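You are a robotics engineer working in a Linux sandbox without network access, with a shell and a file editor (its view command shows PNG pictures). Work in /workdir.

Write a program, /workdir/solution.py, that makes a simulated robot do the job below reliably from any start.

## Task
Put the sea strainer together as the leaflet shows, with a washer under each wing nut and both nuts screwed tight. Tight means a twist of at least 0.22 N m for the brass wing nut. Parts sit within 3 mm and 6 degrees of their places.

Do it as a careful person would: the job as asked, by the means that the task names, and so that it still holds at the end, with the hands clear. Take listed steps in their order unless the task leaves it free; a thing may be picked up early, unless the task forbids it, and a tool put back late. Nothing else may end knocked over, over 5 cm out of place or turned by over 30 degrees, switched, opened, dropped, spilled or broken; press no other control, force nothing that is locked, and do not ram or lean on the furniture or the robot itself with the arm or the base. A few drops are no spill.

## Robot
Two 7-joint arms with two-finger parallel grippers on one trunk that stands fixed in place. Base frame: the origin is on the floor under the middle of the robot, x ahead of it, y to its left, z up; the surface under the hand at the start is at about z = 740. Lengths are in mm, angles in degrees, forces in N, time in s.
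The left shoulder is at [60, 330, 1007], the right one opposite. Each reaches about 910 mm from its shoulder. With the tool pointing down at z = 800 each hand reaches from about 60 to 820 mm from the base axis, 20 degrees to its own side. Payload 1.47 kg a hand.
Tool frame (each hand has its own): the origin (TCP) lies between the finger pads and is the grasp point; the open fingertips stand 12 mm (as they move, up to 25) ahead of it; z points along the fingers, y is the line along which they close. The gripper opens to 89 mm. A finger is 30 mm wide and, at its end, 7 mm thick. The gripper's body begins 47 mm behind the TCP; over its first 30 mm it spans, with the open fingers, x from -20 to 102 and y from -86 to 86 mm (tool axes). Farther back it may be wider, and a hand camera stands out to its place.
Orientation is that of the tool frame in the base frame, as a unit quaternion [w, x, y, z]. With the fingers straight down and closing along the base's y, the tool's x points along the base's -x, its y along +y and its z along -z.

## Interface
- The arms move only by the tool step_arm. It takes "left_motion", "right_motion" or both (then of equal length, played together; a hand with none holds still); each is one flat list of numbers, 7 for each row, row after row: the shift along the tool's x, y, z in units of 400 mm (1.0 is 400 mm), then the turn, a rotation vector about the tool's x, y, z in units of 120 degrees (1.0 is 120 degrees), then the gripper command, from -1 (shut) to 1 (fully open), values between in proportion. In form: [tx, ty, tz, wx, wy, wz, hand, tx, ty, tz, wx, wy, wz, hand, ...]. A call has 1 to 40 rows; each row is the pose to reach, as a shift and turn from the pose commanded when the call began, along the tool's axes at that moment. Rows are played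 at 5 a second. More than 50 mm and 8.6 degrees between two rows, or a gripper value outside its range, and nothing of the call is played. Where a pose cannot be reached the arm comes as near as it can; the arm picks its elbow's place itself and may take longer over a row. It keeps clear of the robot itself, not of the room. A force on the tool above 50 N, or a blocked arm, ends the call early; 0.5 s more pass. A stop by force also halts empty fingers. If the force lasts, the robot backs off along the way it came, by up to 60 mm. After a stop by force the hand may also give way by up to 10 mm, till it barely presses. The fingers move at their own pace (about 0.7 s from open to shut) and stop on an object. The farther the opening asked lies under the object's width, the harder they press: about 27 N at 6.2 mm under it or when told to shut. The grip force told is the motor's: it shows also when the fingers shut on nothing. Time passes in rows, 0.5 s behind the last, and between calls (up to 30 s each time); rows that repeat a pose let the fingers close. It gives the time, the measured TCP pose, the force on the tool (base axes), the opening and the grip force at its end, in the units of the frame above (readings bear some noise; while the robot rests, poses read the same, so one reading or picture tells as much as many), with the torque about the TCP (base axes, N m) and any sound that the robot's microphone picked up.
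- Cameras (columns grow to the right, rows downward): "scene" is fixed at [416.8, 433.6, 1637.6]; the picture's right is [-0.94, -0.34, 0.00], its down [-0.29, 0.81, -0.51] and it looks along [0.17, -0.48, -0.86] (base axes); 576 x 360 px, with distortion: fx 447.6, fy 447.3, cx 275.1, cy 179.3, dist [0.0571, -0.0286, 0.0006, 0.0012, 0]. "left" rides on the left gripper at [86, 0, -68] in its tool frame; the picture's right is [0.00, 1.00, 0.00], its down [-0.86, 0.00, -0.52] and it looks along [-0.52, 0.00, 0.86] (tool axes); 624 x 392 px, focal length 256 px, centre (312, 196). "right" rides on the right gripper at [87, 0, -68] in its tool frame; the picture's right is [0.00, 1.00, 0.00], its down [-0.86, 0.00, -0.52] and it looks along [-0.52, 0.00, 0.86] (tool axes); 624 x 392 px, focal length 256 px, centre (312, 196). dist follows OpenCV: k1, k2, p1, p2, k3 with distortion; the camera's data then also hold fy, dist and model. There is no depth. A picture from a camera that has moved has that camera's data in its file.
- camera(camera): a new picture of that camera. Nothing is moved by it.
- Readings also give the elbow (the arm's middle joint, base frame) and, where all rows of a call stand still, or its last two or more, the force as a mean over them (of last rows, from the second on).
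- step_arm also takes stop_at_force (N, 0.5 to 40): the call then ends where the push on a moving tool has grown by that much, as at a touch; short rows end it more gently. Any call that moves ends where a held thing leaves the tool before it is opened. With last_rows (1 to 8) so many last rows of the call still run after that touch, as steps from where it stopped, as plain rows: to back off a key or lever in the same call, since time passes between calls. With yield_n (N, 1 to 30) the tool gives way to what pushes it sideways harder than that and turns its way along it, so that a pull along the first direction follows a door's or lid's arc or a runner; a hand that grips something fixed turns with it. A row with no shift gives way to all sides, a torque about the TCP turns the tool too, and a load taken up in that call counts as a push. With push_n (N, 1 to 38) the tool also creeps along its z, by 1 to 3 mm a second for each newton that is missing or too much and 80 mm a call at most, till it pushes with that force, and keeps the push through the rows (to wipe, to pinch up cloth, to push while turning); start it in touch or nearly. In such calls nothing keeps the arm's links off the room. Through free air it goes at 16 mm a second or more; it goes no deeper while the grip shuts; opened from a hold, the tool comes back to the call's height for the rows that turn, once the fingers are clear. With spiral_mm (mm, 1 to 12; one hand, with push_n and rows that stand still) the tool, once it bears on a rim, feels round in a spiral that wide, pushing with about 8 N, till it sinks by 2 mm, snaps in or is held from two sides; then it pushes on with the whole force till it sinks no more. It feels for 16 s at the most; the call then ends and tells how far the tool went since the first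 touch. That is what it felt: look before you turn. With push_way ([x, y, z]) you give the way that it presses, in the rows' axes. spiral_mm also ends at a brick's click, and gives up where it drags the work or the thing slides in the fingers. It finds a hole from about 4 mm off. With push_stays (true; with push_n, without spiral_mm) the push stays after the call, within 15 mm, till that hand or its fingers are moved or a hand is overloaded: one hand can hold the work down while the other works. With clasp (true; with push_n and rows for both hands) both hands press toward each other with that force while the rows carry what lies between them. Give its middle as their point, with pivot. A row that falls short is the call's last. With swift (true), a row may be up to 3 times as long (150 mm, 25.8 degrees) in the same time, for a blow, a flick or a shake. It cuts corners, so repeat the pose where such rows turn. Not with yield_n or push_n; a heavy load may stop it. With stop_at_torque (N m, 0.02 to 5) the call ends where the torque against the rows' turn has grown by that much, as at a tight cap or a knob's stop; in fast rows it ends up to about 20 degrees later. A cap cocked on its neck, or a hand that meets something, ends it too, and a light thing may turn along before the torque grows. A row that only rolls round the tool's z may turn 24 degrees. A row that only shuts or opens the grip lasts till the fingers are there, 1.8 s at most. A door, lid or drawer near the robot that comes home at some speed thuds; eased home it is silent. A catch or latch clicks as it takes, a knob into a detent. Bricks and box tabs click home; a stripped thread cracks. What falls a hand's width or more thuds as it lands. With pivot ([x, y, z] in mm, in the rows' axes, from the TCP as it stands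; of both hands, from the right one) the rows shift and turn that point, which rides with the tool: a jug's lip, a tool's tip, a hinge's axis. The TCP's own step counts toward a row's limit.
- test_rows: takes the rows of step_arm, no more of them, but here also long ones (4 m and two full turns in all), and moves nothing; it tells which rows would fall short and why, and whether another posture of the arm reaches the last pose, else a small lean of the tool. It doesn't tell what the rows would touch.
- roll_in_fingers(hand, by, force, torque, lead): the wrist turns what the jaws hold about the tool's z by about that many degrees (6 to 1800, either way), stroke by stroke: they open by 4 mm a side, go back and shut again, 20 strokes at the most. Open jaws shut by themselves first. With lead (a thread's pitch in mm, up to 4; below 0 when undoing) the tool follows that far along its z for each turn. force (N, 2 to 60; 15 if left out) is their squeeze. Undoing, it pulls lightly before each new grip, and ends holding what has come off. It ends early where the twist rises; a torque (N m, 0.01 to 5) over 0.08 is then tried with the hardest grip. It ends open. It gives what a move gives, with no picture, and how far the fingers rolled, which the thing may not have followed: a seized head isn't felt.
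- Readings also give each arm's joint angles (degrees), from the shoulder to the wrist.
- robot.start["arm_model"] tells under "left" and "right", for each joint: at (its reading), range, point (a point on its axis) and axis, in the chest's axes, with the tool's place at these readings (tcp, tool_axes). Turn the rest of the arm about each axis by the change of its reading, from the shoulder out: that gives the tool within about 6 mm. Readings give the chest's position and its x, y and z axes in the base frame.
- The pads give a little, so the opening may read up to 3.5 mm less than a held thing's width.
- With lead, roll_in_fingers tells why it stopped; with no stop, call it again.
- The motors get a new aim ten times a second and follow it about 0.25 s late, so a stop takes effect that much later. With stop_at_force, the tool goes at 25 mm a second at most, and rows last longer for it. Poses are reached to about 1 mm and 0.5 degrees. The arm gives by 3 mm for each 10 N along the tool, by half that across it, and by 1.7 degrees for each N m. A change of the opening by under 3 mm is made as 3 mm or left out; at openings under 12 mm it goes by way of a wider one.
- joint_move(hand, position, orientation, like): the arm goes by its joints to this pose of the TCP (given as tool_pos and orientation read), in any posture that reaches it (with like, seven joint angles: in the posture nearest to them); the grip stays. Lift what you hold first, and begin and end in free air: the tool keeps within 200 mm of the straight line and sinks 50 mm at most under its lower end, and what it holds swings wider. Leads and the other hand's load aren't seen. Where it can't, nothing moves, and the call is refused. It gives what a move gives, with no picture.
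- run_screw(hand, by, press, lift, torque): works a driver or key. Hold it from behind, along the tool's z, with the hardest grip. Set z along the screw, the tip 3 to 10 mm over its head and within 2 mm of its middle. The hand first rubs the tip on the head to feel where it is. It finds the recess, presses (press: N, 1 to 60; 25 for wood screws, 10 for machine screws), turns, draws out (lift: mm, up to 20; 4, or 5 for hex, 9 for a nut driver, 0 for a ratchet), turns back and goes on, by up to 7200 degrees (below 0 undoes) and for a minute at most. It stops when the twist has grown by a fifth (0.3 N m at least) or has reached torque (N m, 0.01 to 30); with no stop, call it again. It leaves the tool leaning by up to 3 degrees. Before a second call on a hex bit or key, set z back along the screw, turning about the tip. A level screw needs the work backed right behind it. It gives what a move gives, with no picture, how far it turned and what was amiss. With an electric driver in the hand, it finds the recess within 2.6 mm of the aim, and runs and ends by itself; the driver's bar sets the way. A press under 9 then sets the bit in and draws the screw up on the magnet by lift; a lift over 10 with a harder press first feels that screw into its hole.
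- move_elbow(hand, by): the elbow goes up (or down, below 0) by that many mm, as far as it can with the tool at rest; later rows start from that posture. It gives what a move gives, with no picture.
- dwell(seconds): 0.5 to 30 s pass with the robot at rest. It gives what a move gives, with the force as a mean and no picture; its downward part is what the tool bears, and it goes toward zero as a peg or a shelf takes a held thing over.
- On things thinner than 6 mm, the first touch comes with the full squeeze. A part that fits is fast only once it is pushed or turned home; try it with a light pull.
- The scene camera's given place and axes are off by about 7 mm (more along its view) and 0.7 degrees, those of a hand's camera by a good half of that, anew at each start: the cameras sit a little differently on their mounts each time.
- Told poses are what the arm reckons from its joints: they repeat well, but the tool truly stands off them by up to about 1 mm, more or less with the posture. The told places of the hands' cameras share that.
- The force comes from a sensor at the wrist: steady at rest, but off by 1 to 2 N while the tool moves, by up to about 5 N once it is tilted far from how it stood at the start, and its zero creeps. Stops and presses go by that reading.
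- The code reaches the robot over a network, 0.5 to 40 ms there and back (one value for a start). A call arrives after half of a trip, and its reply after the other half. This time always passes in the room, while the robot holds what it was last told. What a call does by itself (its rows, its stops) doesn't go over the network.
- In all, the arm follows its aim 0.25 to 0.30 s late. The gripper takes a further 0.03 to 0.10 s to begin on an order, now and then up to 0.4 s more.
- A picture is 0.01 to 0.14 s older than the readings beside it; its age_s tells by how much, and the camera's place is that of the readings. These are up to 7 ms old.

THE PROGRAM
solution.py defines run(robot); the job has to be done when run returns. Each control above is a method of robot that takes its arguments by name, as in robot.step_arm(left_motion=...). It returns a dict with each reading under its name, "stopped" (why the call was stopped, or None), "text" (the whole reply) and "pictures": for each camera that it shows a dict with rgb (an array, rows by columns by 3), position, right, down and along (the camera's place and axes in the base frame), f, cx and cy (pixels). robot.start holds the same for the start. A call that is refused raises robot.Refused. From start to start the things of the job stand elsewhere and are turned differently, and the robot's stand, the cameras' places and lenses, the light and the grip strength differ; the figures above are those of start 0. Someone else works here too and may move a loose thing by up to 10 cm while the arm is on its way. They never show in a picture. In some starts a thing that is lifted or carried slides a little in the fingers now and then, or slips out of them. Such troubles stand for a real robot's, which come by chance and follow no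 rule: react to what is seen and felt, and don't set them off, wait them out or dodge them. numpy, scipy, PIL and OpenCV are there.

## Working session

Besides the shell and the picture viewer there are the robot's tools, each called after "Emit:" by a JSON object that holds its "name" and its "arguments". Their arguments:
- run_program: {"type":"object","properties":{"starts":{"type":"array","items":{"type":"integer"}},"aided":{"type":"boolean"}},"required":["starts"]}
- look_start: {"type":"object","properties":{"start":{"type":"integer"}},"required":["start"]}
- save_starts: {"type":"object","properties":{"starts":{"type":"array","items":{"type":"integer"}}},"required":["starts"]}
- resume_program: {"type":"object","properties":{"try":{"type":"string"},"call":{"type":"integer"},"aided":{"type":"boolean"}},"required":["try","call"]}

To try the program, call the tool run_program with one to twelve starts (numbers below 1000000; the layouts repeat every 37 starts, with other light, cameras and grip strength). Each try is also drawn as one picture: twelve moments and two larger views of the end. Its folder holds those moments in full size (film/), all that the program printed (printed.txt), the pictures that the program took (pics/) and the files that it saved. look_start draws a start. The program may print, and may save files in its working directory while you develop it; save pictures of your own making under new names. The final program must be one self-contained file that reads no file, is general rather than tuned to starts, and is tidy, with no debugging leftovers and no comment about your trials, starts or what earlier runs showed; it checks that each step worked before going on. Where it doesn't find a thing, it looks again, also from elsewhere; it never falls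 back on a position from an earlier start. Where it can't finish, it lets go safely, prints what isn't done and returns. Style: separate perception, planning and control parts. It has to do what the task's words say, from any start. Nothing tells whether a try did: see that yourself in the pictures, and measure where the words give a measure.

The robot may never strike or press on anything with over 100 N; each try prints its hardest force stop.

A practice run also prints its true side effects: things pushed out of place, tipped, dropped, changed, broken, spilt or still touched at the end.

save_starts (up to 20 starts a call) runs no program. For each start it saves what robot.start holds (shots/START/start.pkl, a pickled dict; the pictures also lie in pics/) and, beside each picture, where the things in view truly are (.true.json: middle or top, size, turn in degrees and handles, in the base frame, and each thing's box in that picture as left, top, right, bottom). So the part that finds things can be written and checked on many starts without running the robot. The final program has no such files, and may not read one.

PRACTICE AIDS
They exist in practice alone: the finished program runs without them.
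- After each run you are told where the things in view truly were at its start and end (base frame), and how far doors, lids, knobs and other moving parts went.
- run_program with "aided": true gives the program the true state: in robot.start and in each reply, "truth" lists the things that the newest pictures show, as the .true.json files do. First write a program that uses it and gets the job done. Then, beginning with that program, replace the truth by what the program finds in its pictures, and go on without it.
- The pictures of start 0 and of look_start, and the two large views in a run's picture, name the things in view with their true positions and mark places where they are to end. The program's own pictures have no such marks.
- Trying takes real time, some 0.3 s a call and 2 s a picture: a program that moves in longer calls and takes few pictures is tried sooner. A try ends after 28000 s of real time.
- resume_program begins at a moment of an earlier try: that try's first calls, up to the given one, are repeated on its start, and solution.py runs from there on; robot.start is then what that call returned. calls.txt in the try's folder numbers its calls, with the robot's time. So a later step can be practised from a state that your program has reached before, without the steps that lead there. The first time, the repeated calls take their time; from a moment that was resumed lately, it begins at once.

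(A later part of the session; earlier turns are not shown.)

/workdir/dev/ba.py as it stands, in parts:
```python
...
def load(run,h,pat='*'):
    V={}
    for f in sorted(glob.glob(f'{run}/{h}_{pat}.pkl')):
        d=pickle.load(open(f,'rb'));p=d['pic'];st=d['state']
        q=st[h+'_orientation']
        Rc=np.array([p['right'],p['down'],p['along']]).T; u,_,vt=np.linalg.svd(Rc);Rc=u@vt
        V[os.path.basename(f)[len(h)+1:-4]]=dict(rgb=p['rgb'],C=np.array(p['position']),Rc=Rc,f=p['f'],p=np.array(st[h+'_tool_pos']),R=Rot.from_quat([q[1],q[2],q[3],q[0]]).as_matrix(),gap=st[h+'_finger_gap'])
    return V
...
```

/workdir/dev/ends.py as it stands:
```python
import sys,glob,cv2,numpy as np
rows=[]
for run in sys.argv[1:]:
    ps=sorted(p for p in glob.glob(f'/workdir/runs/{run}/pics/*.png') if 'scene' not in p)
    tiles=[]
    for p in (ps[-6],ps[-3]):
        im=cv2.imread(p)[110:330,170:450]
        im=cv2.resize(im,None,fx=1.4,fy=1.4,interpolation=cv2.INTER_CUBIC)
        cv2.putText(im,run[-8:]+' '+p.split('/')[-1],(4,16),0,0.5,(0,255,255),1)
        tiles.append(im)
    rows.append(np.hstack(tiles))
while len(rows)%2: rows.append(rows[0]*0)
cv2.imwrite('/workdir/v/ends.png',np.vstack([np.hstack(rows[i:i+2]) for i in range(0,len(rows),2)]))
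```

View /workdir/v/ends.png

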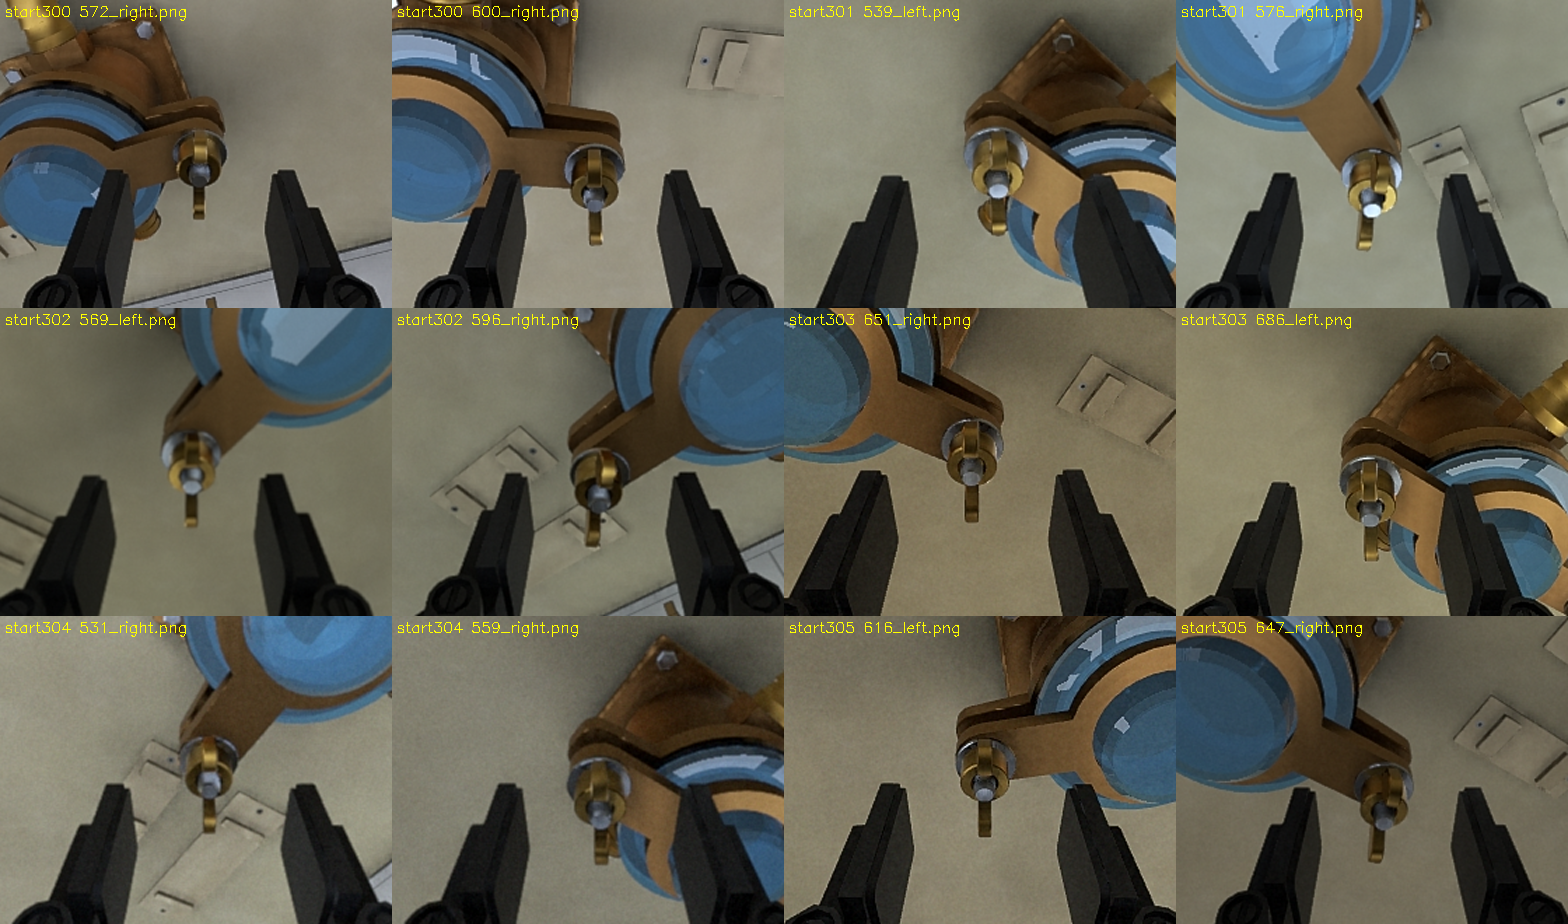

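Emit:
{"name": "run_program", "arguments": {"starts": [306,307,308,309,310,311,312,313], "aided": false}}

```text
start 306: the program ran to its end; ended at 831 s after 591 calls; force stops 0; side effects: none; picture: runs/044_start306/film.png
truly, at the start (base frame, mm): strainer basket middle [474.0, 201.0, 783.0], turned -94.0 degrees; lid seal middle [509.0, 310.0, 742.0], turned -73.0 degrees; clear lid middle [665.0, 136.0, 758.0], turned -57.0 degrees; lid yoke middle [653.0, -245.0, 750.0], turned -93.0 degrees; steel washer middle [585.0, -142.0, 749.0], turned -90.0 degrees; steel washer middle [585.0, -198.0, 749.0], turned -90.0 degrees; brass wing nut middle [480.0, 87.0, 749.0], turned -125.0 degrees; brass wing nut middle [721.0, -53.0, 749.0], turned -113.0 degrees
truly, at the end (base frame, mm): lid seal middle [570.0, 10.0, 822.0], turned -109.0 degrees; clear lid middle [570.0, 10.0, 835.0], turned -71.0 degrees; lid yoke middle [570.0, 10.0, 835.0], turned -89.0 degrees; steel washer middle [570.0, -58.0, 840.0], turned 0.0 degrees; steel washer middle [570.0, 78.0, 840.0], turned -3.0 degrees; brass wing nut middle [570.0, 78.0, 852.0], turned -20.0 degrees; brass wing nut middle [570.0, -58.0, 852.0], turned 152.0 degrees
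Trying again: the seal slipped out of the fingers.
The strainer is put together and both nuts are tight.

start 307: the program ran to its end; ended at 772 s after 556 calls; force stops 0; side effects: none; picture: runs/044_start307/film.png
truly, at the start (base frame, mm): strainer basket middle [456.0, 151.0, 783.0], turned 136.0 degrees; lid seal middle [603.0, 131.0, 742.0], turned -94.0 degrees; clear lid middle [730.0, 113.0, 758.0], turned 80.0 degrees; lid yoke middle [752.0, -186.0, 749.0], turned -73.0 degrees; steel washer middle [634.0, -194.0, 749.0], turned -89.0 degrees; steel washer middle [629.0, -248.0, 749.0], turned -94.0 degrees; brass wing nut middle [447.0, -76.0, 749.0], turned 96.0 degrees; brass wing nut middle [495.0, -12.0, 749.0], turned -76.0 degrees
truly, at the end (base frame, mm): lid seal middle [620.0, -41.0, 822.0], turned -105.0 degrees; clear lid middle [621.0, -40.0, 835.0], turned 58.0 degrees; lid yoke middle [621.0, -40.0, 835.0], turned -90.0 degrees; steel washer middle [621.0, -108.0, 840.0], turned 2.0 degrees; steel washer middle [621.0, 28.0, 840.0], turned -6.0 degrees; brass wing nut middle [620.0, 28.0, 852.0], turned -75.0 degrees; brass wing nut middle [620.0, -108.0, 852.0], turned 7.0 degrees
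The strainer is put together and both nuts are tight.

start 308: the program ran to its end; ended at 822 s after 613 calls; force stops 0; side effects: none; picture: runs/044_start308/film.png
truly, at the start (base frame, mm): strainer basket middle [454.0, 191.0, 783.0], turned 46.0 degrees; lid seal middle [495.0, 364.0, 742.0], turned -113.0 degrees; clear lid middle [636.0, 277.0, 758.0], turned -108.0 degrees; lid yoke middle [675.0, -109.0, 752.0], turned -93.0 degrees; steel washer middle [585.0, -42.0, 749.0], turned -90.0 degrees; steel washer middle [585.0, -98.0, 749.0], turned -90.0 degrees; brass wing nut middle [524.0, -212.0, 749.0], turned 141.0 degrees; brass wing nut middle [497.0, 15.0, 749.0], turned 145.0 degrees
truly, at the end (base frame, mm): lid seal middle [571.0, 110.0, 822.0], turned -145.0 degrees; clear lid middle [569.0, 109.0, 835.0], turned -114.0 degrees; lid yoke middle [569.0, 110.0, 835.0], turned 90.0 degrees; steel washer middle [569.0, 42.0, 840.0], turned 0.0 degrees; steel washer middle [570.0, 177.0, 840.0], turned -4.0 degrees; brass wing nut middle [570.0, 178.0, 852.0], turned 175.0 degrees; brass wing nut middle [570.0, 42.0, 852.0], turned -104.0 degrees
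Trying again: the nut slipped out of the fingers.
The strainer is put together and both nuts are tight.

start 309: the program ran to its end; ended at 845 s after 598 calls; force stops 0; side effects: none; picture: runs/044_start309/film.png
truly, at the start (base frame, mm): strainer basket middle [410.0, 194.0, 783.0], turned 145.0 degrees; lid seal middle [535.0, 385.0, 747.0], turned -77.0 degrees; clear lid middle [649.0, 205.0, 758.0], turned 35.0 degrees; lid yoke middle [686.0, -79.0, 750.0], turned -89.0 degrees; steel washer middle [581.0, -93.0, 749.0], turned -84.0 degrees; steel washer middle [576.0, -148.0, 749.0], turned -91.0 degrees; brass wing nut middle [705.0, 45.0, 749.0], turned -7.0 degrees; brass wing nut middle [389.0, -177.0, 749.0], turned -75.0 degrees
truly, at the end (base frame, mm): lid seal middle [571.0, 60.0, 822.0], turned -112.0 degrees; clear lid middle [570.0, 60.0, 835.0], turned 20.0 degrees; lid yoke middle [570.0, 60.0, 835.0], turned -90.0 degrees; steel washer middle [570.0, -8.0, 840.0], turned 24.0 degrees; steel washer middle [570.0, 129.0, 840.0], turned -2.0 degrees; brass wing nut middle [570.0, 128.0, 852.0], turned -30.0 degrees; brass wing nut middle [570.0, -8.0, 852.0], turned 59.0 degrees
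Trying again: the nut slipped out of the fingers.
Trying again: the nut slipped out of the fingers.
The strainer is put together and both nuts are tight.

start 310: the program ran to its end; ended at 872 s after 612 calls; force stops 0; side effects: none; picture: runs/044_start310/film.png
truly, at the start (base frame, mm): strainer basket middle [518.0, 90.0, 783.0], turned -122.0 degrees; lid seal middle [639.0, 279.0, 747.0], turned -92.0 degrees; clear lid middle [632.0, 139.0, 758.0], turned -88.0 degrees; lid yoke middle [685.0, -230.0, 751.0], turned -90.0 degrees; steel washer middle [585.0, -192.0, 749.0], turned -90.0 degrees; steel washer middle [585.0, -248.0, 749.0], turned -90.0 degrees; brass wing nut middle [674.0, 54.0, 749.0], turned -158.0 degrees; brass wing nut middle [457.0, -178.0, 749.0], turned 107.0 degrees
truly, at the end (base frame, mm): clear lid middle [571.0, -40.0, 835.0], turned -104.0 degrees; lid yoke middle [570.0, -40.0, 835.0], turned -90.0 degrees; steel washer middle [570.0, -108.0, 840.0], turned -1.0 degrees; steel washer middle [570.0, 28.0, 840.0], turned -1.0 degrees; brass wing nut middle [570.0, 28.0, 852.0], turned -18.0 degrees; brass wing nut middle [570.0, -108.0, 852.0], turned -119.0 degrees
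Trying again: the seal slipped out of the fingers.
Trying again: the yoke slipped out of the fingers.
Trying again: a wing nut is not tight yet.
The strainer is put together and both nuts are tight.

start 311: the program ran to its end; ended at 747 s after 556 calls; force stops 0; side effects: none; picture: runs/044_start311/film.png
truly, at the start (base frame, mm): strainer basket middle [465.0, 290.0, 783.0], turned -31.0 degrees; lid seal middle [621.0, 365.0, 750.0], turned -89.0 degrees; clear lid middle [466.0, 153.0, 758.0], turned -54.0 degrees; lid yoke middle [700.0, -190.0, 749.0], turned -93.0 degrees; steel washer middle [585.0, -92.0, 749.0], turned -90.0 degrees; steel washer middle [585.0, -148.0, 749.0], turned -90.0 degrees; brass wing nut middle [557.0, -38.0, 749.0], turned -158.0 degrees; brass wing nut middle [732.0, -47.0, 749.0], turned -164.0 degrees
truly, at the end (base frame, mm): lid seal middle [569.0, 59.0, 822.0], turned -114.0 degrees; clear lid middle [570.0, 60.0, 835.0], turned -54.0 degrees; lid yoke middle [570.0, 60.0, 835.0], turned -91.0 degrees; steel washer middle [570.0, -8.0, 840.0], turned 2.0 degrees; steel washer middle [570.0, 127.0, 840.0], turned 3.0 degrees; brass wing nut middle [570.0, -8.0, 852.0], turned -125.0 degrees; brass wing nut middle [570.0, 128.0, 852.0], turned -21.0 degrees
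The strainer is put together and both nuts are tight.

start 312: the program ran to its end; ended at 751 s after 546 calls; force stops 0; side effects: none; picture: runs/044_start312/film.png
truly, at the start (base frame, mm): strainer basket middle [447.0, -176.0, 783.0], turned -114.0 degrees; lid seal middle [501.0, 264.0, 742.0], turned -114.0 degrees; clear lid middle [476.0, 59.0, 758.0], turned 18.0 degrees; lid yoke middle [667.0, -310.0, 747.0], turned -97.0 degrees; steel washer middle [585.0, -192.0, 749.0], turned -90.0 degrees; steel washer middle [585.0, -248.0, 749.0], turned -90.0 degrees; brass wing nut middle [521.0, -359.0, 749.0], turned -45.0 degrees; brass wing nut middle [474.0, -287.0, 749.0], turned 66.0 degrees
truly, at the end (base frame, mm): lid seal middle [571.0, -40.0, 822.0], turned -125.0 degrees; clear lid middle [569.0, -41.0, 835.0], turned 18.0 degrees; lid yoke middle [570.0, -41.0, 835.0], turned -91.0 degrees; steel washer middle [569.0, -108.0, 840.0], turned -1.0 degrees; steel washer middle [569.0, 28.0, 840.0], turned 0.0 degrees; brass wing nut middle [570.0, -108.0, 852.0], turned -124.0 degrees; brass wing nut middle [570.0, 28.0, 852.0], turned 68.0 degrees
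Trying again: a wing nut is not tight yet.
The strainer is put together and both nuts are tight.

start 313: the program ran to its end; ended at 966 s after 718 calls; force stops 0; side effects: none; picture: runs/044_start313/film.png
truly, at the start (base frame, mm): strainer basket middle [436.0, -117.0, 783.0], turned 155.0 degrees; lid seal middle [596.0, 346.0, 747.0], turned -112.0 degrees; clear lid middle [644.0, 132.0, 758.0], turned -49.0 degrees; lid yoke middle [705.0, -105.0, 746.0], turned -57.0 degrees; steel washer middle [589.0, -141.0, 749.0], turned -91.0 degrees; steel washer middle [585.0, -198.0, 749.0], turned -90.0 degrees; brass wing nut middle [386.0, -17.0, 749.0], turned -41.0 degrees; brass wing nut middle [672.0, 27.0, 749.0], turned 176.0 degrees
truly, at the end (base frame, mm): lid seal middle [571.0, 10.0, 822.0], turned -129.0 degrees; clear lid middle [571.0, 9.0, 835.0], turned -60.0 degrees; lid yoke middle [571.0, 10.0, 835.0], turned -90.0 degrees; steel washer middle [571.0, 77.0, 840.0], turned 24.0 degrees; steel washer middle [570.0, -58.0, 840.0], turned 18.0 degrees; brass wing nut middle [570.0, 78.0, 852.0], turned 135.0 degrees; brass wing nut middle [570.0, -58.0, 852.0], turned 126.0 degrees
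Trying again: the basket slipped out of the fingers.
Trying again: the lid slipped out of the fingers.
Trying again: the washer slipped out of the fingers.
Trying again: the nut slipped out of the fingers.
Trying again: the nut slipped out of the fingers.
Trying again: the nut slipped out of the fingers.
Trying again: the nut slipped out of the fingers.
Trying again: a wing nut is not tight yet.
The strainer is put together and both nuts are tight.
```

```bash
cd /workdir; cat runs/044_start310/pics/$(ls runs/044_start310/pics | grep json | sed -n 20p); cat > dev/inside.py <<'E'
import sys,glob,cv2,json,numpy as np
tiles=[]
for arg in sys.argv[1:]:
    run,x,y=arg.split(':'); c=np.array([float(x),float(y),822.])
    best=None
    for p in sorted(p for p in glob.glob(f'/workdir/runs/{run}/pics/*.png') if 'scene' not in p):
        j=json.load(open(p[:-3]+'json'))
        R=np.array([j['right'],j['down'],j['along']]); o=np.array(j['position'])
        def pr(q):
            l=(np.atleast_2d(q)-o)@R.T
            return l[:,:2]/l[:,2:]*j['f']+(j['cx'],j['cy']),l[:,2]
        (px,),(d,)=pr(c)
        if not(60<d<260 and 60<px[0]<560 and 40<px[1]<330): continue
        im=cv2.imread(p); r=int(50*j['f']/d)
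        w=im[max(int(px[1])-r,0):int(px[1])+r,max(int(px[0])-r,0):int(px[0])+r].astype(float)
        blue=((w[...,0]>1.5*w[...,2])&(w[...,0]>80)).mean()
        if blue>0.15: break
        best=(p,im,px,d,j,pr(c+[[0,-90,8],[0,90,8]])[0])
    p,im,px,d,j,line=best
    cv2.line(im,*[tuple(int(v) for v in q) for q in line],(0,255,0),1,cv2.LINE_AA)
    s=150/(85*j['f']/d)
    t=cv2.warpAffine(im,np.array([[s,0,150-s*px[0]],[0,s,150-s*px[1]]]),(300,300),flags=cv2.INTER_CUBIC)
    t=np.clip(255*(t/255.)**0.7,0,255).astype(np.uint8)
    cv2.putText(t,run[-8:]+' '+p.split('/')[-1],(4,16),0,0.5,(0,255,255),1)
    tiles.append(t)
while len(tiles)%5: tiles.append(tiles[0]*0)
cv2.imwrite('/workdir/v/inside.png',np.vstack([np.hstack(tiles[i:i+5]) for i in range(0,len(tiles),5)]))
E
python dev/inside.py 043_start300:670:-90 043_start301:620:-40 043_start302:570:10 043_start303:570:10 043_start304:570:-90 043_start305:620:-40 044_start306:570:10 044_start307:620:-40 044_start308:570:110 044_start309:570:60 044_start310:570:-40 044_start311:570:60 044_start312:570:-40 044_start313:570:10; python dev/ends.py 044_start3{06,07,08,09,10,11,12,13}
```

```text
{"position": [570.9, 50.0, 1030.0], "right": [1.0, -0.0039, -0.0028], "down": [-0.0017, -0.8365, 0.548], "along": [-0.0045, -0.548, -0.8365], "f": 256.1, "cx": 312.0, "cy": 196.0, "age_s": 0.031}
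```

View /workdir/v/inside.png

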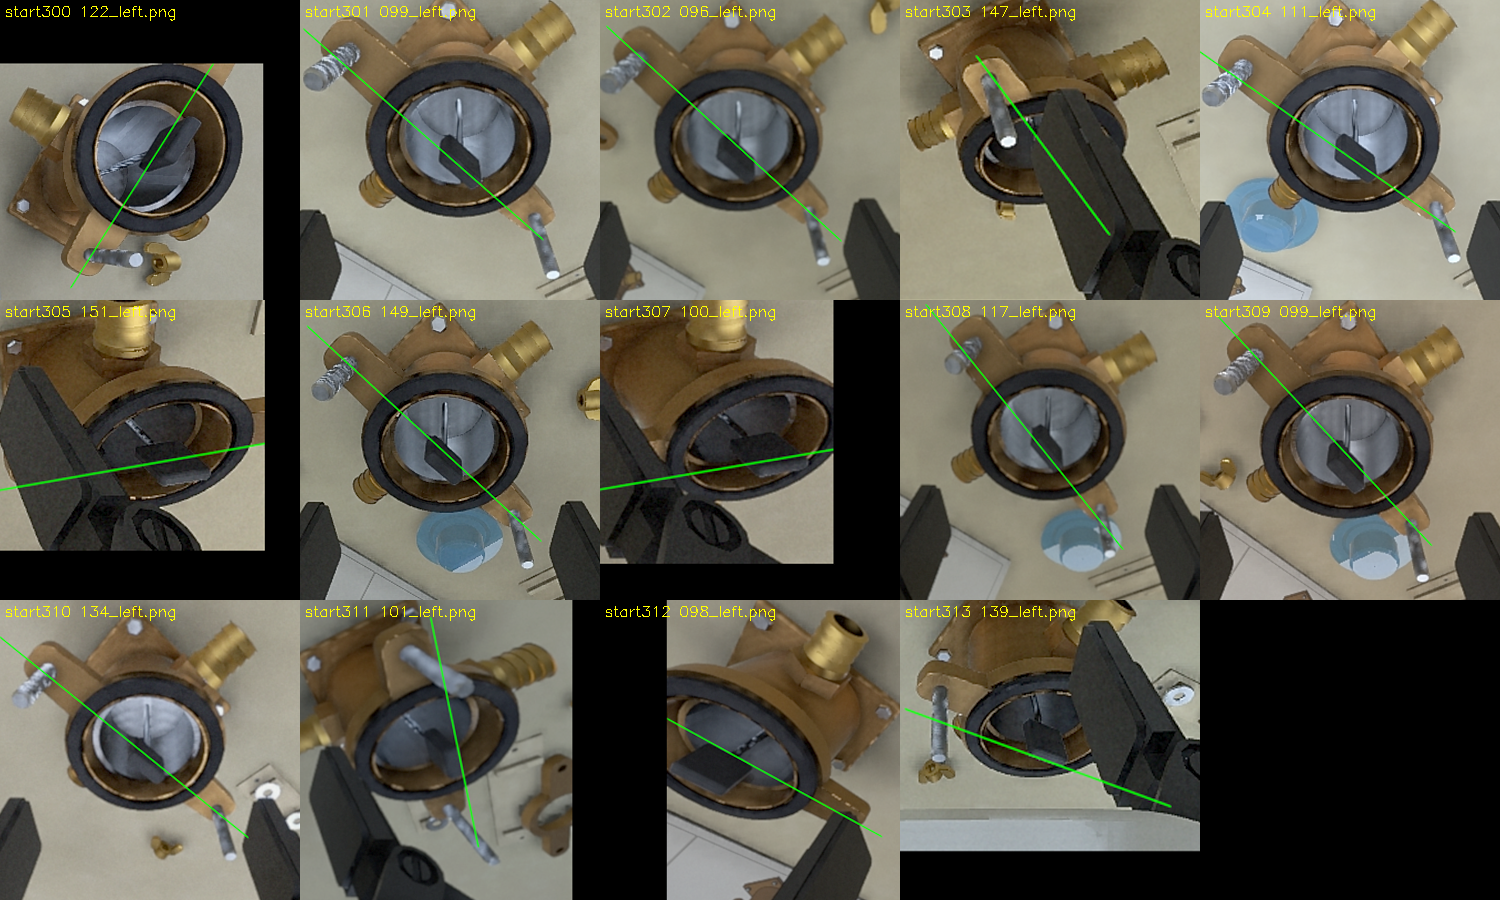

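View /workdir/v/ends.png

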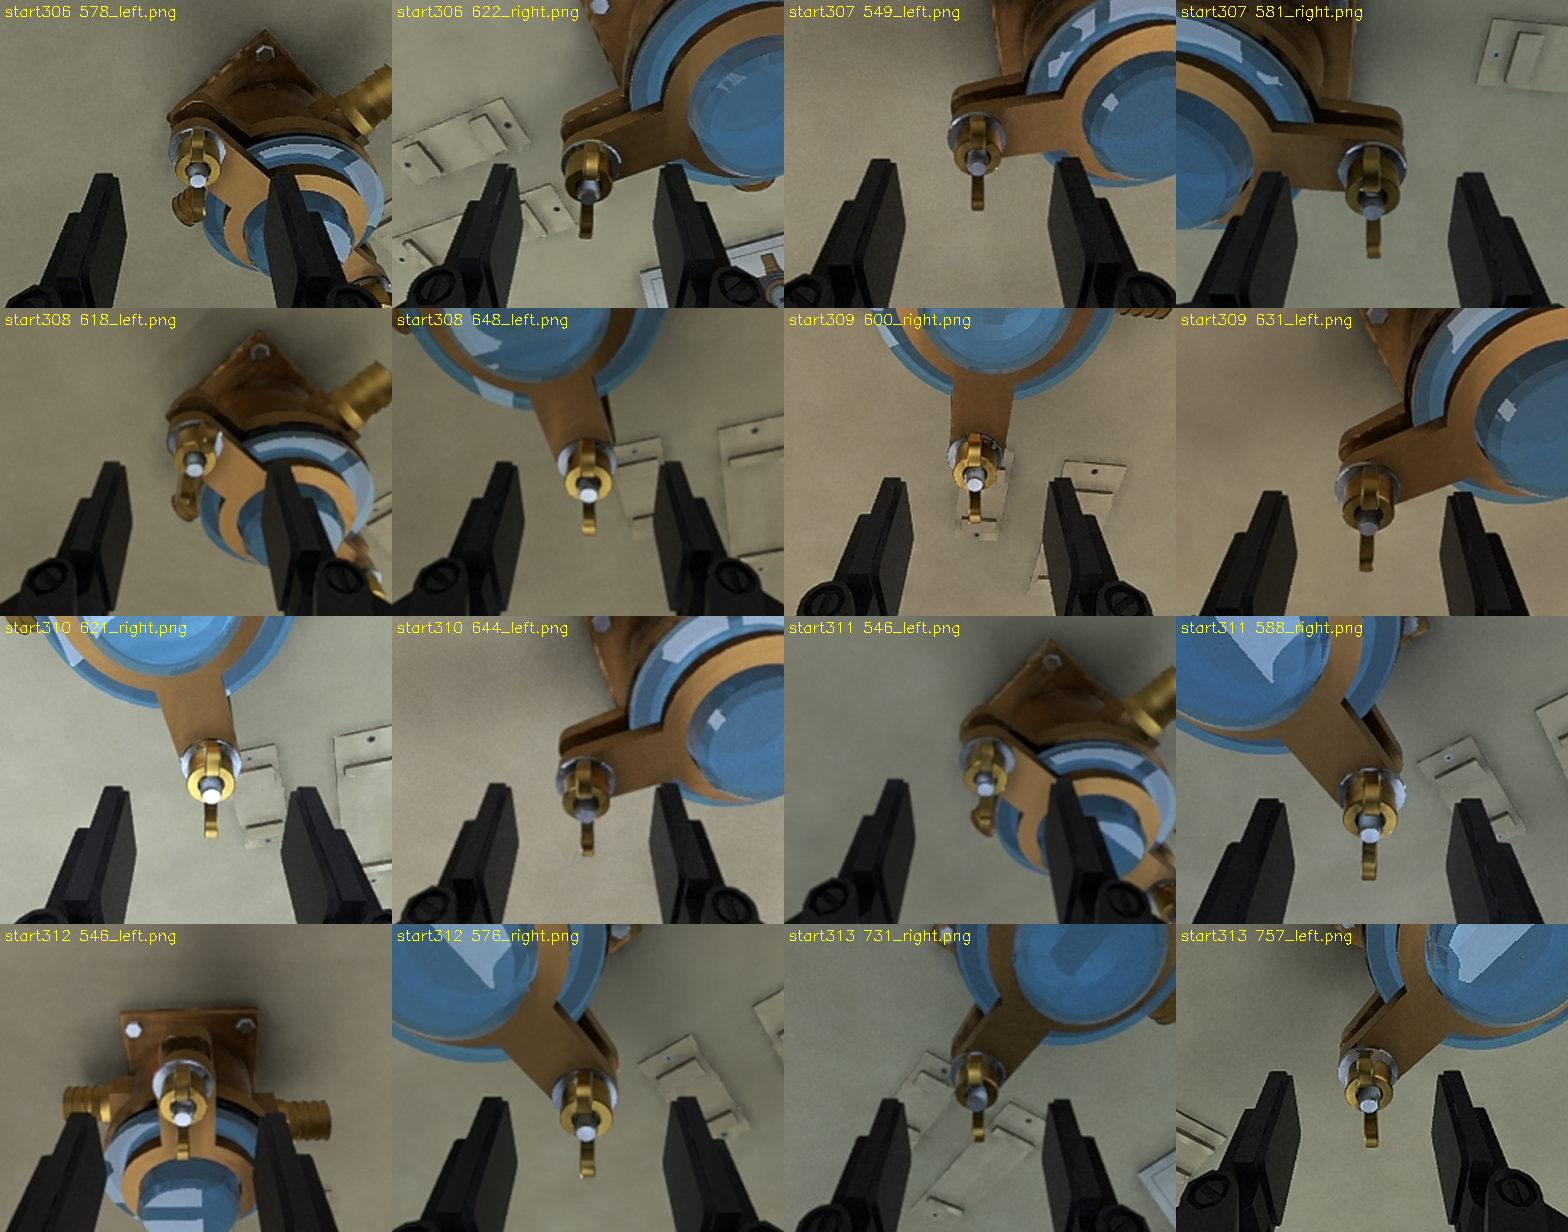

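Emit:
{"name": "run_program", "arguments": {"starts": [314,315,316,317,318,319,320,321], "aided": false}}

```text
start 314: the program ran to its end; ended at 694 s after 524 calls; force stops 0; side effects: none; picture: runs/045_start314/film.png
truly, at the start (base frame, mm): strainer basket middle [470.0, -9.0, 783.0], turned 103.0 degrees; lid seal middle [754.0, 178.0, 742.0], turned -74.0 degrees; clear lid middle [707.0, -115.0, 758.0], turned -109.0 degrees; lid yoke middle [718.0, -335.0, 746.0], turned -77.0 degrees; steel washer middle [585.0, -242.0, 749.0], turned -90.0 degrees; steel washer middle [585.0, -298.0, 749.0], turned -90.0 degrees; brass wing nut middle [687.0, 7.0, 749.0], turned 49.0 degrees; brass wing nut middle [469.0, -181.0, 749.0], turned -124.0 degrees
truly, at the end (base frame, mm): strainer basket middle [571.0, -90.0, 797.0], turned 90.0 degrees; lid seal middle [569.0, -90.0, 822.0], turned -106.0 degrees; clear lid middle [570.0, -90.0, 835.0], turned -108.0 degrees; lid yoke middle [570.0, -90.0, 835.0], turned -90.0 degrees; steel washer middle [570.0, -22.0, 840.0], turned 1.0 degrees; steel washer middle [569.0, -158.0, 840.0], turned -9.0 degrees; brass wing nut middle [570.0, -158.0, 852.0], turned -130.0 degrees
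The strainer is put together and both nuts are tight.

start 315: the program ran to its end; ended at 765 s after 552 calls; force stops 0; side effects: none; picture: runs/045_start315/film.png
truly, at the start (base frame, mm): strainer basket middle [527.0, 167.0, 783.0], turned -105.0 degrees; lid seal middle [568.0, 329.0, 747.0], turned -90.0 degrees; clear lid middle [708.0, 122.0, 758.0], turned -62.0 degrees; lid yoke middle [717.0, -203.0, 746.0], turned -81.0 degrees; steel washer middle [585.0, -142.0, 749.0], turned -90.0 degrees; steel washer middle [585.0, -198.0, 749.0], turned -90.0 degrees; brass wing nut middle [548.0, -275.0, 749.0], turned -95.0 degrees; brass wing nut middle [421.0, 81.0, 749.0], turned -79.0 degrees
truly, at the end (base frame, mm): lid seal middle [571.0, 10.0, 822.0], turned -118.0 degrees; clear lid middle [570.0, 10.0, 835.0], turned -78.0 degrees; lid yoke middle [570.0, 10.0, 835.0], turned -90.0 degrees; steel washer middle [570.0, -58.0, 840.0], turned 0.0 degrees; steel washer middle [570.0, 78.0, 840.0], turned 1.0 degrees; brass wing nut middle [570.0, -58.0, 852.0], turned -10.0 degrees; brass wing nut middle [570.0, 78.0, 852.0], turned -138.0 degrees
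The strainer is put together and both nuts are tight.

start 316: the program ran to its end; ended at 773 s after 561 calls; force stops 0; side effects: none; picture: runs/045_start316/film.png
truly, at the start (base frame, mm): strainer basket middle [492.0, 44.0, 783.0], turned 105.0 degrees; lid seal middle [567.0, 308.0, 742.0], turned -54.0 degrees; clear lid middle [680.0, 144.0, 758.0], turned -135.0 degrees; lid yoke middle [717.0, -242.0, 751.0], turned -97.0 degrees; steel washer middle [631.0, -144.0, 749.0], turned -92.0 degrees; steel washer middle [642.0, -200.0, 749.0], turned -89.0 degrees; brass wing nut middle [547.0, -33.0, 749.0], turned 95.0 degrees; brass wing nut middle [523.0, -177.0, 749.0], turned -95.0 degrees
truly, at the end (base frame, mm): lid seal middle [620.0, 10.0, 822.0], turned -88.0 degrees; clear lid middle [620.0, 10.0, 835.0], turned -145.0 degrees; lid yoke middle [621.0, 10.0, 835.0], turned -90.0 degrees; steel washer middle [621.0, -59.0, 840.0], turned -1.0 degrees; steel washer middle [621.0, 78.0, 840.0], turned 1.0 degrees; brass wing nut middle [620.0, -58.0, 852.0], turned -132.0 degrees; brass wing nut middle [620.0, 78.0, 852.0], turned 6.0 degrees
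Trying again: a finger met something over the seal.
Trying again: the yoke slipped out of the fingers.
The strainer is put together and both nuts are tight.

start 317: the program ran to its end; ended at 713 s after 528 calls; force stops 0; side effects: none; picture: runs/045_start317/film.png
truly, at the start (base frame, mm): strainer basket middle [768.0, 85.0, 783.0], turned -48.0 degrees; lid seal middle [630.0, 160.0, 747.0], turned -106.0 degrees; clear lid middle [522.0, -30.0, 758.0], turned 77.0 degrees; lid yoke middle [757.0, -259.0, 749.0], turned -90.0 degrees; steel washer middle [685.0, -242.0, 749.0], turned -90.0 degrees; steel washer middle [685.0, -298.0, 749.0], turned -90.0 degrees; brass wing nut middle [645.0, -183.0, 749.0], turned -6.0 degrees; brass wing nut middle [527.0, -202.0, 749.0], turned -171.0 degrees
truly, at the end (base frame, mm): strainer basket middle [669.0, -91.0, 797.0], turned -91.0 degrees; lid seal middle [669.0, -90.0, 822.0], turned 77.0 degrees; clear lid middle [670.0, -90.0, 835.0], turned 63.0 degrees; lid yoke middle [670.0, -90.0, 835.0], turned -90.0 degrees; steel washer middle [669.0, -159.0, 840.0], turned 2.0 degrees; steel washer middle [670.0, -22.0, 840.0], turned 6.0 degrees; brass wing nut middle [670.0, -158.0, 852.0], turned -113.0 degrees; brass wing nut middle [670.0, -22.0, 852.0], turned 46.0 degrees
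The strainer is put together and both nuts are tight.

start 318: the program ran to its end; ended at 818 s after 577 calls; force stops 0; side effects: none; picture: runs/045_start318/film.png
truly, at the start (base frame, mm): strainer basket middle [775.0, 56.0, 783.0], turned -55.0 degrees; lid seal middle [652.0, 234.0, 742.0], turned -67.0 degrees; clear lid middle [454.0, 6.0, 758.0], turned 155.0 degrees; lid yoke middle [717.0, -192.0, 751.0], turned -91.0 degrees; steel washer middle [637.0, -92.0, 749.0], turned -78.0 degrees; steel washer middle [635.0, -148.0, 749.0], turned -90.0 degrees; brass wing nut middle [512.0, -159.0, 749.0], turned -161.0 degrees; brass wing nut middle [564.0, -230.0, 749.0], turned 83.0 degrees
truly, at the end (base frame, mm): lid seal middle [621.0, 60.0, 822.0], turned -82.0 degrees; clear lid middle [620.0, 59.0, 835.0], turned 168.0 degrees; lid yoke middle [621.0, 60.0, 835.0], turned -90.0 degrees; steel washer middle [620.0, -8.0, 840.0], turned 112.0 degrees; steel washer middle [620.0, 128.0, 840.0], turned 2.0 degrees; brass wing nut middle [620.0, -8.0, 852.0], turned -140.0 degrees; brass wing nut middle [620.0, 128.0, 852.0], turned -8.0 degrees
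Trying again: the washer slipped out of the fingers.
The strainer is put together and both nuts are tight.

start 319: the program ran to its end; ended at 794 s after 583 calls; force stops 0; side effects: none; picture: runs/045_start319/film.png
truly, at the start (base frame, mm): strainer basket middle [599.0, 205.0, 783.0], turned -83.0 degrees; lid seal middle [711.0, 295.0, 747.0], turned -103.0 degrees; clear lid middle [753.0, 112.0, 758.0], turned -82.0 degrees; lid yoke middle [744.0, -162.0, 751.0], turned -85.0 degrees; steel washer middle [635.0, -92.0, 749.0], turned -90.0 degrees; steel washer middle [635.0, -148.0, 749.0], turned -90.0 degrees; brass wing nut middle [443.0, 39.0, 749.0], turned 161.0 degrees; brass wing nut middle [394.0, -37.0, 749.0], turned -24.0 degrees
truly, at the end (base frame, mm): lid seal middle [620.0, 61.0, 822.0], turned -120.0 degrees; clear lid middle [620.0, 60.0, 835.0], turned -98.0 degrees; lid yoke middle [620.0, 60.0, 835.0], turned -91.0 degrees; steel washer middle [620.0, 128.0, 840.0], turned -1.0 degrees; steel washer middle [620.0, -8.0, 840.0], turned -2.0 degrees; brass wing nut middle [620.0, 128.0, 852.0], turned 170.0 degrees; brass wing nut middle [620.0, -8.0, 852.0], turned -17.0 degrees
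Trying again: the nut slipped out of the fingers.
Trying again: the nut slipped out of the fingers.
The strainer is put together and both nuts are tight.

start 320: the program ran to its end; ended at 715 s after 540 calls; force stops 0; side effects: none; picture: runs/045_start320/film.png
truly, at the start (base frame, mm): strainer basket middle [564.0, 148.0, 783.0], turned -3.0 degrees; lid seal middle [683.0, 184.0, 750.0], turned -91.0 degrees; clear lid middle [698.0, 47.0, 758.0], turned -92.0 degrees; lid yoke middle [785.0, -311.0, 744.0], turned -86.0 degrees; steel washer middle [635.0, -242.0, 749.0], turned -90.0 degrees; steel washer middle [636.0, -296.0, 749.0], turned -89.0 degrees; brass wing nut middle [494.0, -244.0, 749.0], turned 33.0 degrees; brass wing nut middle [565.0, -340.0, 749.0], turned -46.0 degrees
truly, at the end (base frame, mm): lid seal middle [621.0, -91.0, 822.0], turned -135.0 degrees; clear lid middle [620.0, -90.0, 835.0], turned -121.0 degrees; lid yoke middle [620.0, -91.0, 835.0], turned -90.0 degrees; steel washer middle [619.0, -22.0, 840.0], turned 3.0 degrees; steel washer middle [619.0, -158.0, 840.0], turned 3.0 degrees; brass wing nut middle [620.0, -22.0, 852.0], turned -121.0 degrees; brass wing nut middle [620.0, -158.0, 852.0], turned -142.0 degrees
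The strainer is put together and both nuts are tight.

start 321: the program ran to its end; ended at 800 s after 601 calls; force stops 0; side effects: none; picture: runs/045_start321/film.png
truly, at the start (base frame, mm): strainer basket middle [680.0, 226.0, 783.0], turned -133.0 degrees; lid seal middle [757.0, 371.0, 747.0], turned -70.0 degrees; clear lid middle [463.0, 155.0, 758.0], turned -96.0 degrees; lid yoke middle [730.0, -56.0, 749.0], turned -82.0 degrees; steel washer middle [627.0, -42.0, 749.0], turned -93.0 degrees; steel washer middle [638.0, -97.0, 749.0], turned -86.0 degrees; brass wing nut middle [525.0, -14.0, 749.0], turned -73.0 degrees; brass wing nut middle [546.0, -131.0, 749.0], turned 19.0 degrees
truly, at the end (base frame, mm): lid seal middle [620.0, 111.0, 822.0], turned -92.0 degrees; clear lid middle [620.0, 111.0, 835.0], turned -113.0 degrees; lid yoke middle [621.0, 111.0, 835.0], turned -90.0 degrees; steel washer middle [621.0, 178.0, 840.0], turned -5.0 degrees; steel washer middle [621.0, 42.0, 839.0], turned 6.0 degrees; brass wing nut middle [620.0, 42.0, 852.0], turned 129.0 degrees; brass wing nut middle [620.0, 178.0, 852.0], turned -164.0 degrees
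Trying again: the seal did not come up well.
Trying again: the seal did not come up well.
Trying again: the fingers did not close on the lid.
Trying again: the nut slipped out of the fingers.
The strainer is put together and both nuts are tight.
```

Emit:
{"name": "run_program", "arguments": {"starts": [322,323,324,325,326,327,328,329], "aided": false}}

```text
start 322: the program ran to its end; ended at 774 s after 562 calls; force stops 0; side effects: none; picture: runs/046_start322/film.png
truly, at the start (base frame, mm): strainer basket middle [413.0, 145.0, 783.0], turned 37.0 degrees; lid seal middle [717.0, 257.0, 742.0], turned -56.0 degrees; clear lid middle [664.0, 107.0, 758.0], turned -19.0 degrees; lid yoke middle [699.0, -139.0, 748.0], turned -66.0 degrees; steel washer middle [585.0, -142.0, 749.0], turned -90.0 degrees; steel washer middle [585.0, -198.0, 749.0], turned -90.0 degrees; brass wing nut middle [519.0, -267.0, 749.0], turned 42.0 degrees; brass wing nut middle [386.0, -229.0, 749.0], turned 16.0 degrees
truly, at the end (base frame, mm): lid seal middle [570.0, 10.0, 822.0], turned -89.0 degrees; clear lid middle [571.0, 9.0, 835.0], turned -33.0 degrees; lid yoke middle [570.0, 9.0, 835.0], turned -90.0 degrees; steel washer middle [571.0, -58.0, 840.0], turned -1.0 degrees; steel washer middle [571.0, 78.0, 840.0], turned 2.0 degrees; brass wing nut middle [570.0, 78.0, 852.0], turned -118.0 degrees; brass wing nut middle [570.0, -58.0, 852.0], turned -142.0 degrees
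The strainer is put together and both nuts are tight.

start 323: the program ran to its end; ended at 745 s after 565 calls; force stops 0; side effects: none; picture: runs/046_start323/film.png
truly, at the start (base frame, mm): strainer basket middle [418.0, 217.0, 783.0], turned -151.0 degrees; lid seal middle [572.0, 171.0, 747.0], turned -91.0 degrees; clear lid middle [732.0, 10.0, 758.0], turned -33.0 degrees; lid yoke middle [726.0, -278.0, 746.0], turned -111.0 degrees; steel washer middle [585.0, -242.0, 749.0], turned -90.0 degrees; steel washer middle [585.0, -298.0, 749.0], turned -90.0 degrees; brass wing nut middle [411.0, 26.0, 749.0], turned -70.0 degrees; brass wing nut middle [565.0, 23.0, 749.0], turned -9.0 degrees
truly, at the end (base frame, mm): lid seal middle [571.0, -91.0, 822.0], turned 169.0 degrees; clear lid middle [570.0, -91.0, 835.0], turned -52.0 degrees; lid yoke middle [571.0, -90.0, 835.0], turned -90.0 degrees; steel washer middle [570.0, -158.0, 840.0], turned -1.0 degrees; steel washer middle [570.0, -22.0, 840.0], turned 1.0 degrees; brass wing nut middle [570.0, -22.0, 852.0], turned -24.0 degrees; brass wing nut middle [570.0, -158.0, 852.0], turned 28.0 degrees
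Trying again: the basket slipped out of the fingers.
Trying again: the seal slipped out of the fingers.
Trying again: the nut slipped out of the fingers.
The strainer is put together and both nuts are tight.

start 324: the program ran to its end; ended at 772 s after 552 calls; force stops 0; side effects: none; picture: runs/046_start324/film.png
truly, at the start (base frame, mm): strainer basket middle [695.0, -10.0, 783.0], turned -56.0 degrees; lid seal middle [529.0, 254.0, 744.0], turned -92.0 degrees; clear lid middle [665.0, 114.0, 758.0], turned -161.0 degrees; lid yoke middle [692.0, -178.0, 751.0], turned -85.0 degrees; steel washer middle [585.0, -142.0, 749.0], turned -90.0 degrees; steel washer middle [585.0, -198.0, 749.0], turned -90.0 degrees; brass wing nut middle [481.0, -149.0, 749.0], turned -159.0 degrees; brass wing nut middle [513.0, -288.0, 749.0], turned 56.0 degrees
truly, at the end (base frame, mm): lid seal middle [570.0, 9.0, 822.0], turned -109.0 degrees; clear lid middle [571.0, 9.0, 835.0], turned -178.0 degrees; lid yoke middle [571.0, 9.0, 835.0], turned -90.0 degrees; steel washer middle [570.0, -58.0, 840.0], turned 0.0 degrees; steel washer middle [571.0, 78.0, 840.0], turned 2.0 degrees; brass wing nut middle [570.0, -58.0, 852.0], turned -118.0 degrees; brass wing nut middle [570.0, 78.0, 852.0], turned -133.0 degrees
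Trying again: a finger met something over the seal.
The strainer is put together and both nuts are tight.

start 325: the program ran to its end; ended at 797 s after 589 calls; force stops 0; side effects: none; picture: runs/046_start325/film.png
truly, at the start (base frame, mm): strainer basket middle [495.0, 49.0, 783.0], turned 178.0 degrees; lid seal middle [784.0, 262.0, 742.0], turned -108.0 degrees; clear lid middle [487.0, 217.0, 758.0], turned -118.0 degrees; lid yoke middle [715.0, -245.0, 752.0], turned -91.0 degrees; steel washer middle [629.0, -195.0, 749.0], turned -88.0 degrees; steel washer middle [640.0, -248.0, 749.0], turned -91.0 degrees; brass wing nut middle [485.0, -40.0, 749.0], turned 33.0 degrees; brass wing nut middle [439.0, -198.0, 749.0], turned 59.0 degrees
truly, at the end (base frame, mm): lid seal middle [619.0, -40.0, 822.0], turned -140.0 degrees; clear lid middle [620.0, -40.0, 835.0], turned -147.0 degrees; lid yoke middle [621.0, -40.0, 835.0], turned -90.0 degrees; steel washer middle [620.0, 28.0, 840.0], turned 3.0 degrees; steel washer middle [619.0, -109.0, 840.0], turned -10.0 degrees; brass wing nut middle [620.0, -108.0, 852.0], turned -128.0 degrees; brass wing nut middle [620.0, 28.0, 852.0], turned -8.0 degrees
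Trying again: the basket slipped out of the fingers.
The strainer is put together and both nuts are tight.

start 326: the program ran to its end; ended at 424 s after 335 calls; force stops 0; side effects: none; picture: runs/046_start326/film.png
truly, at the start (base frame, mm): strainer basket middle [453.0, 113.0, 783.0], turned -161.0 degrees; lid seal middle [515.0, 418.0, 742.0], turned -59.0 degrees; clear lid middle [705.0, 155.0, 758.0], turned 177.0 degrees; lid yoke middle [701.0, -129.0, 750.0], turned -112.0 degrees; steel washer middle [585.0, -42.0, 749.0], turned -90.0 degrees; steel washer middle [585.0, -98.0, 749.0], turned -90.0 degrees; brass wing nut middle [449.0, -78.0, 749.0], turned -56.0 degrees; brass wing nut middle [512.0, -169.0, 749.0], turned -110.0 degrees
truly, at the end (base frame, mm): lid seal middle [570.0, 110.0, 822.0], turned -90.0 degrees; clear lid middle [570.0, 110.0, 835.0], turned 164.0 degrees; lid yoke middle [570.0, 111.0, 835.0], turned -90.0 degrees; steel washer middle [570.0, 178.0, 840.0], turned 22.0 degrees; steel washer middle [552.0, 230.0, 751.0], turned 60.0 degrees; brass wing nut middle [449.0, -78.0, 749.0], turned -56.0 degrees; brass wing nut middle [512.0, -169.0, 749.0], turned -110.0 degrees
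Trying again: the left arm fell short of its pose.
Trying again: the left arm fell short of its pose.
Stopped: no washer was found.
Not done: the nut is not in its place; the nut is not in its place; the washer is not in its place; a wing nut is not tight; a wing nut is not tight.

start 327: the program ran to its end; ended at 791 s after 579 calls; force stops 0; side effects: none; picture: runs/046_start327/film.png
truly, at the start (base frame, mm): strainer basket middle [503.0, -215.0, 783.0], turned -85.0 degrees; lid seal middle [499.0, 246.0, 742.0], turned -110.0 degrees; clear lid middle [677.0, 34.0, 758.0], turned 36.0 degrees; lid yoke middle [684.0, -249.0, 748.0], turned -92.0 degrees; steel washer middle [585.0, -242.0, 749.0], turned -90.0 degrees; steel washer middle [585.0, -298.0, 749.0], turned -90.0 degrees; brass wing nut middle [542.0, 25.0, 749.0], turned -33.0 degrees; brass wing nut middle [696.0, -74.0, 749.0], turned -146.0 degrees
truly, at the end (base frame, mm): lid seal middle [570.0, -91.0, 822.0], turned 103.0 degrees; clear lid middle [571.0, -90.0, 835.0], turned 21.0 degrees; lid yoke middle [570.0, -90.0, 835.0], turned -90.0 degrees; brass wing nut middle [570.0, -22.0, 852.0], turned -12.0 degrees; brass wing nut middle [570.0, -158.0, 852.0], turned -177.0 degrees
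The strainer is put together and both nuts are tight.

start 328: the program ran to its end; ended at 759 s after 539 calls; force stops 0; side effects: none; picture: runs/046_start328/film.png
truly, at the start (base frame, mm): strainer basket middle [366.0, 84.0, 783.0], turned 15.0 degrees; lid seal middle [571.0, 344.0, 747.0], turned -107.0 degrees; clear lid middle [647.0, 149.0, 758.0], turned -46.0 degrees; lid yoke middle [690.0, -190.0, 750.0], turned -67.0 degrees; steel washer middle [583.0, -143.0, 749.0], turned -94.0 degrees; steel washer middle [585.0, -198.0, 749.0], turned -90.0 degrees; brass wing nut middle [492.0, -135.0, 749.0], turned -48.0 degrees; brass wing nut middle [470.0, -268.0, 749.0], turned 170.0 degrees
truly, at the end (base frame, mm): lid seal middle [571.0, 10.0, 822.0], turned -137.0 degrees; clear lid middle [571.0, 9.0, 835.0], turned -60.0 degrees; lid yoke middle [571.0, 10.0, 835.0], turned -90.0 degrees; steel washer middle [570.0, 78.0, 840.0], turned -7.0 degrees; steel washer middle [571.0, -58.0, 839.0], turned 0.0 degrees; brass wing nut middle [570.0, -58.0, 852.0], turned -57.0 degrees; brass wing nut middle [570.0, 78.0, 852.0], turned -45.0 degrees
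Trying again: a wing nut is not tight yet.
The strainer is put together and both nuts are tight.

start 329: the program ran to its end; ended at 749 s after 567 calls; force stops 0; side effects: none; picture: runs/046_start329/film.png
truly, at the start (base frame, mm): strainer basket middle [537.0, 270.0, 783.0], turned -140.0 degrees; lid seal middle [542.0, 423.0, 747.0], turned -82.0 degrees; clear lid middle [420.0, 103.0, 758.0], turned -136.0 degrees; lid yoke middle [675.0, -55.0, 747.0], turned -72.0 degrees; steel washer middle [585.0, -42.0, 749.0], turned -90.0 degrees; steel washer middle [585.0, -98.0, 749.0], turned -90.0 degrees; brass wing nut middle [541.0, -226.0, 749.0], turned -66.0 degrees; brass wing nut middle [481.0, -145.0, 749.0], turned -7.0 degrees
truly, at the end (base frame, mm): lid seal middle [571.0, 110.0, 822.0], turned -104.0 degrees; clear lid middle [570.0, 110.0, 835.0], turned -121.0 degrees; lid yoke middle [570.0, 111.0, 835.0], turned -90.0 degrees; steel washer middle [570.0, 42.0, 840.0], turned -1.0 degrees; steel washer middle [569.0, 178.0, 840.0], turned -4.0 degrees; brass wing nut middle [570.0, 42.0, 852.0], turned -85.0 degrees; brass wing nut middle [570.0, 178.0, 852.0], turned 142.0 degrees
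Trying again: the fingers did not close on the seal.
The strainer is put together and both nuts are tight.
```

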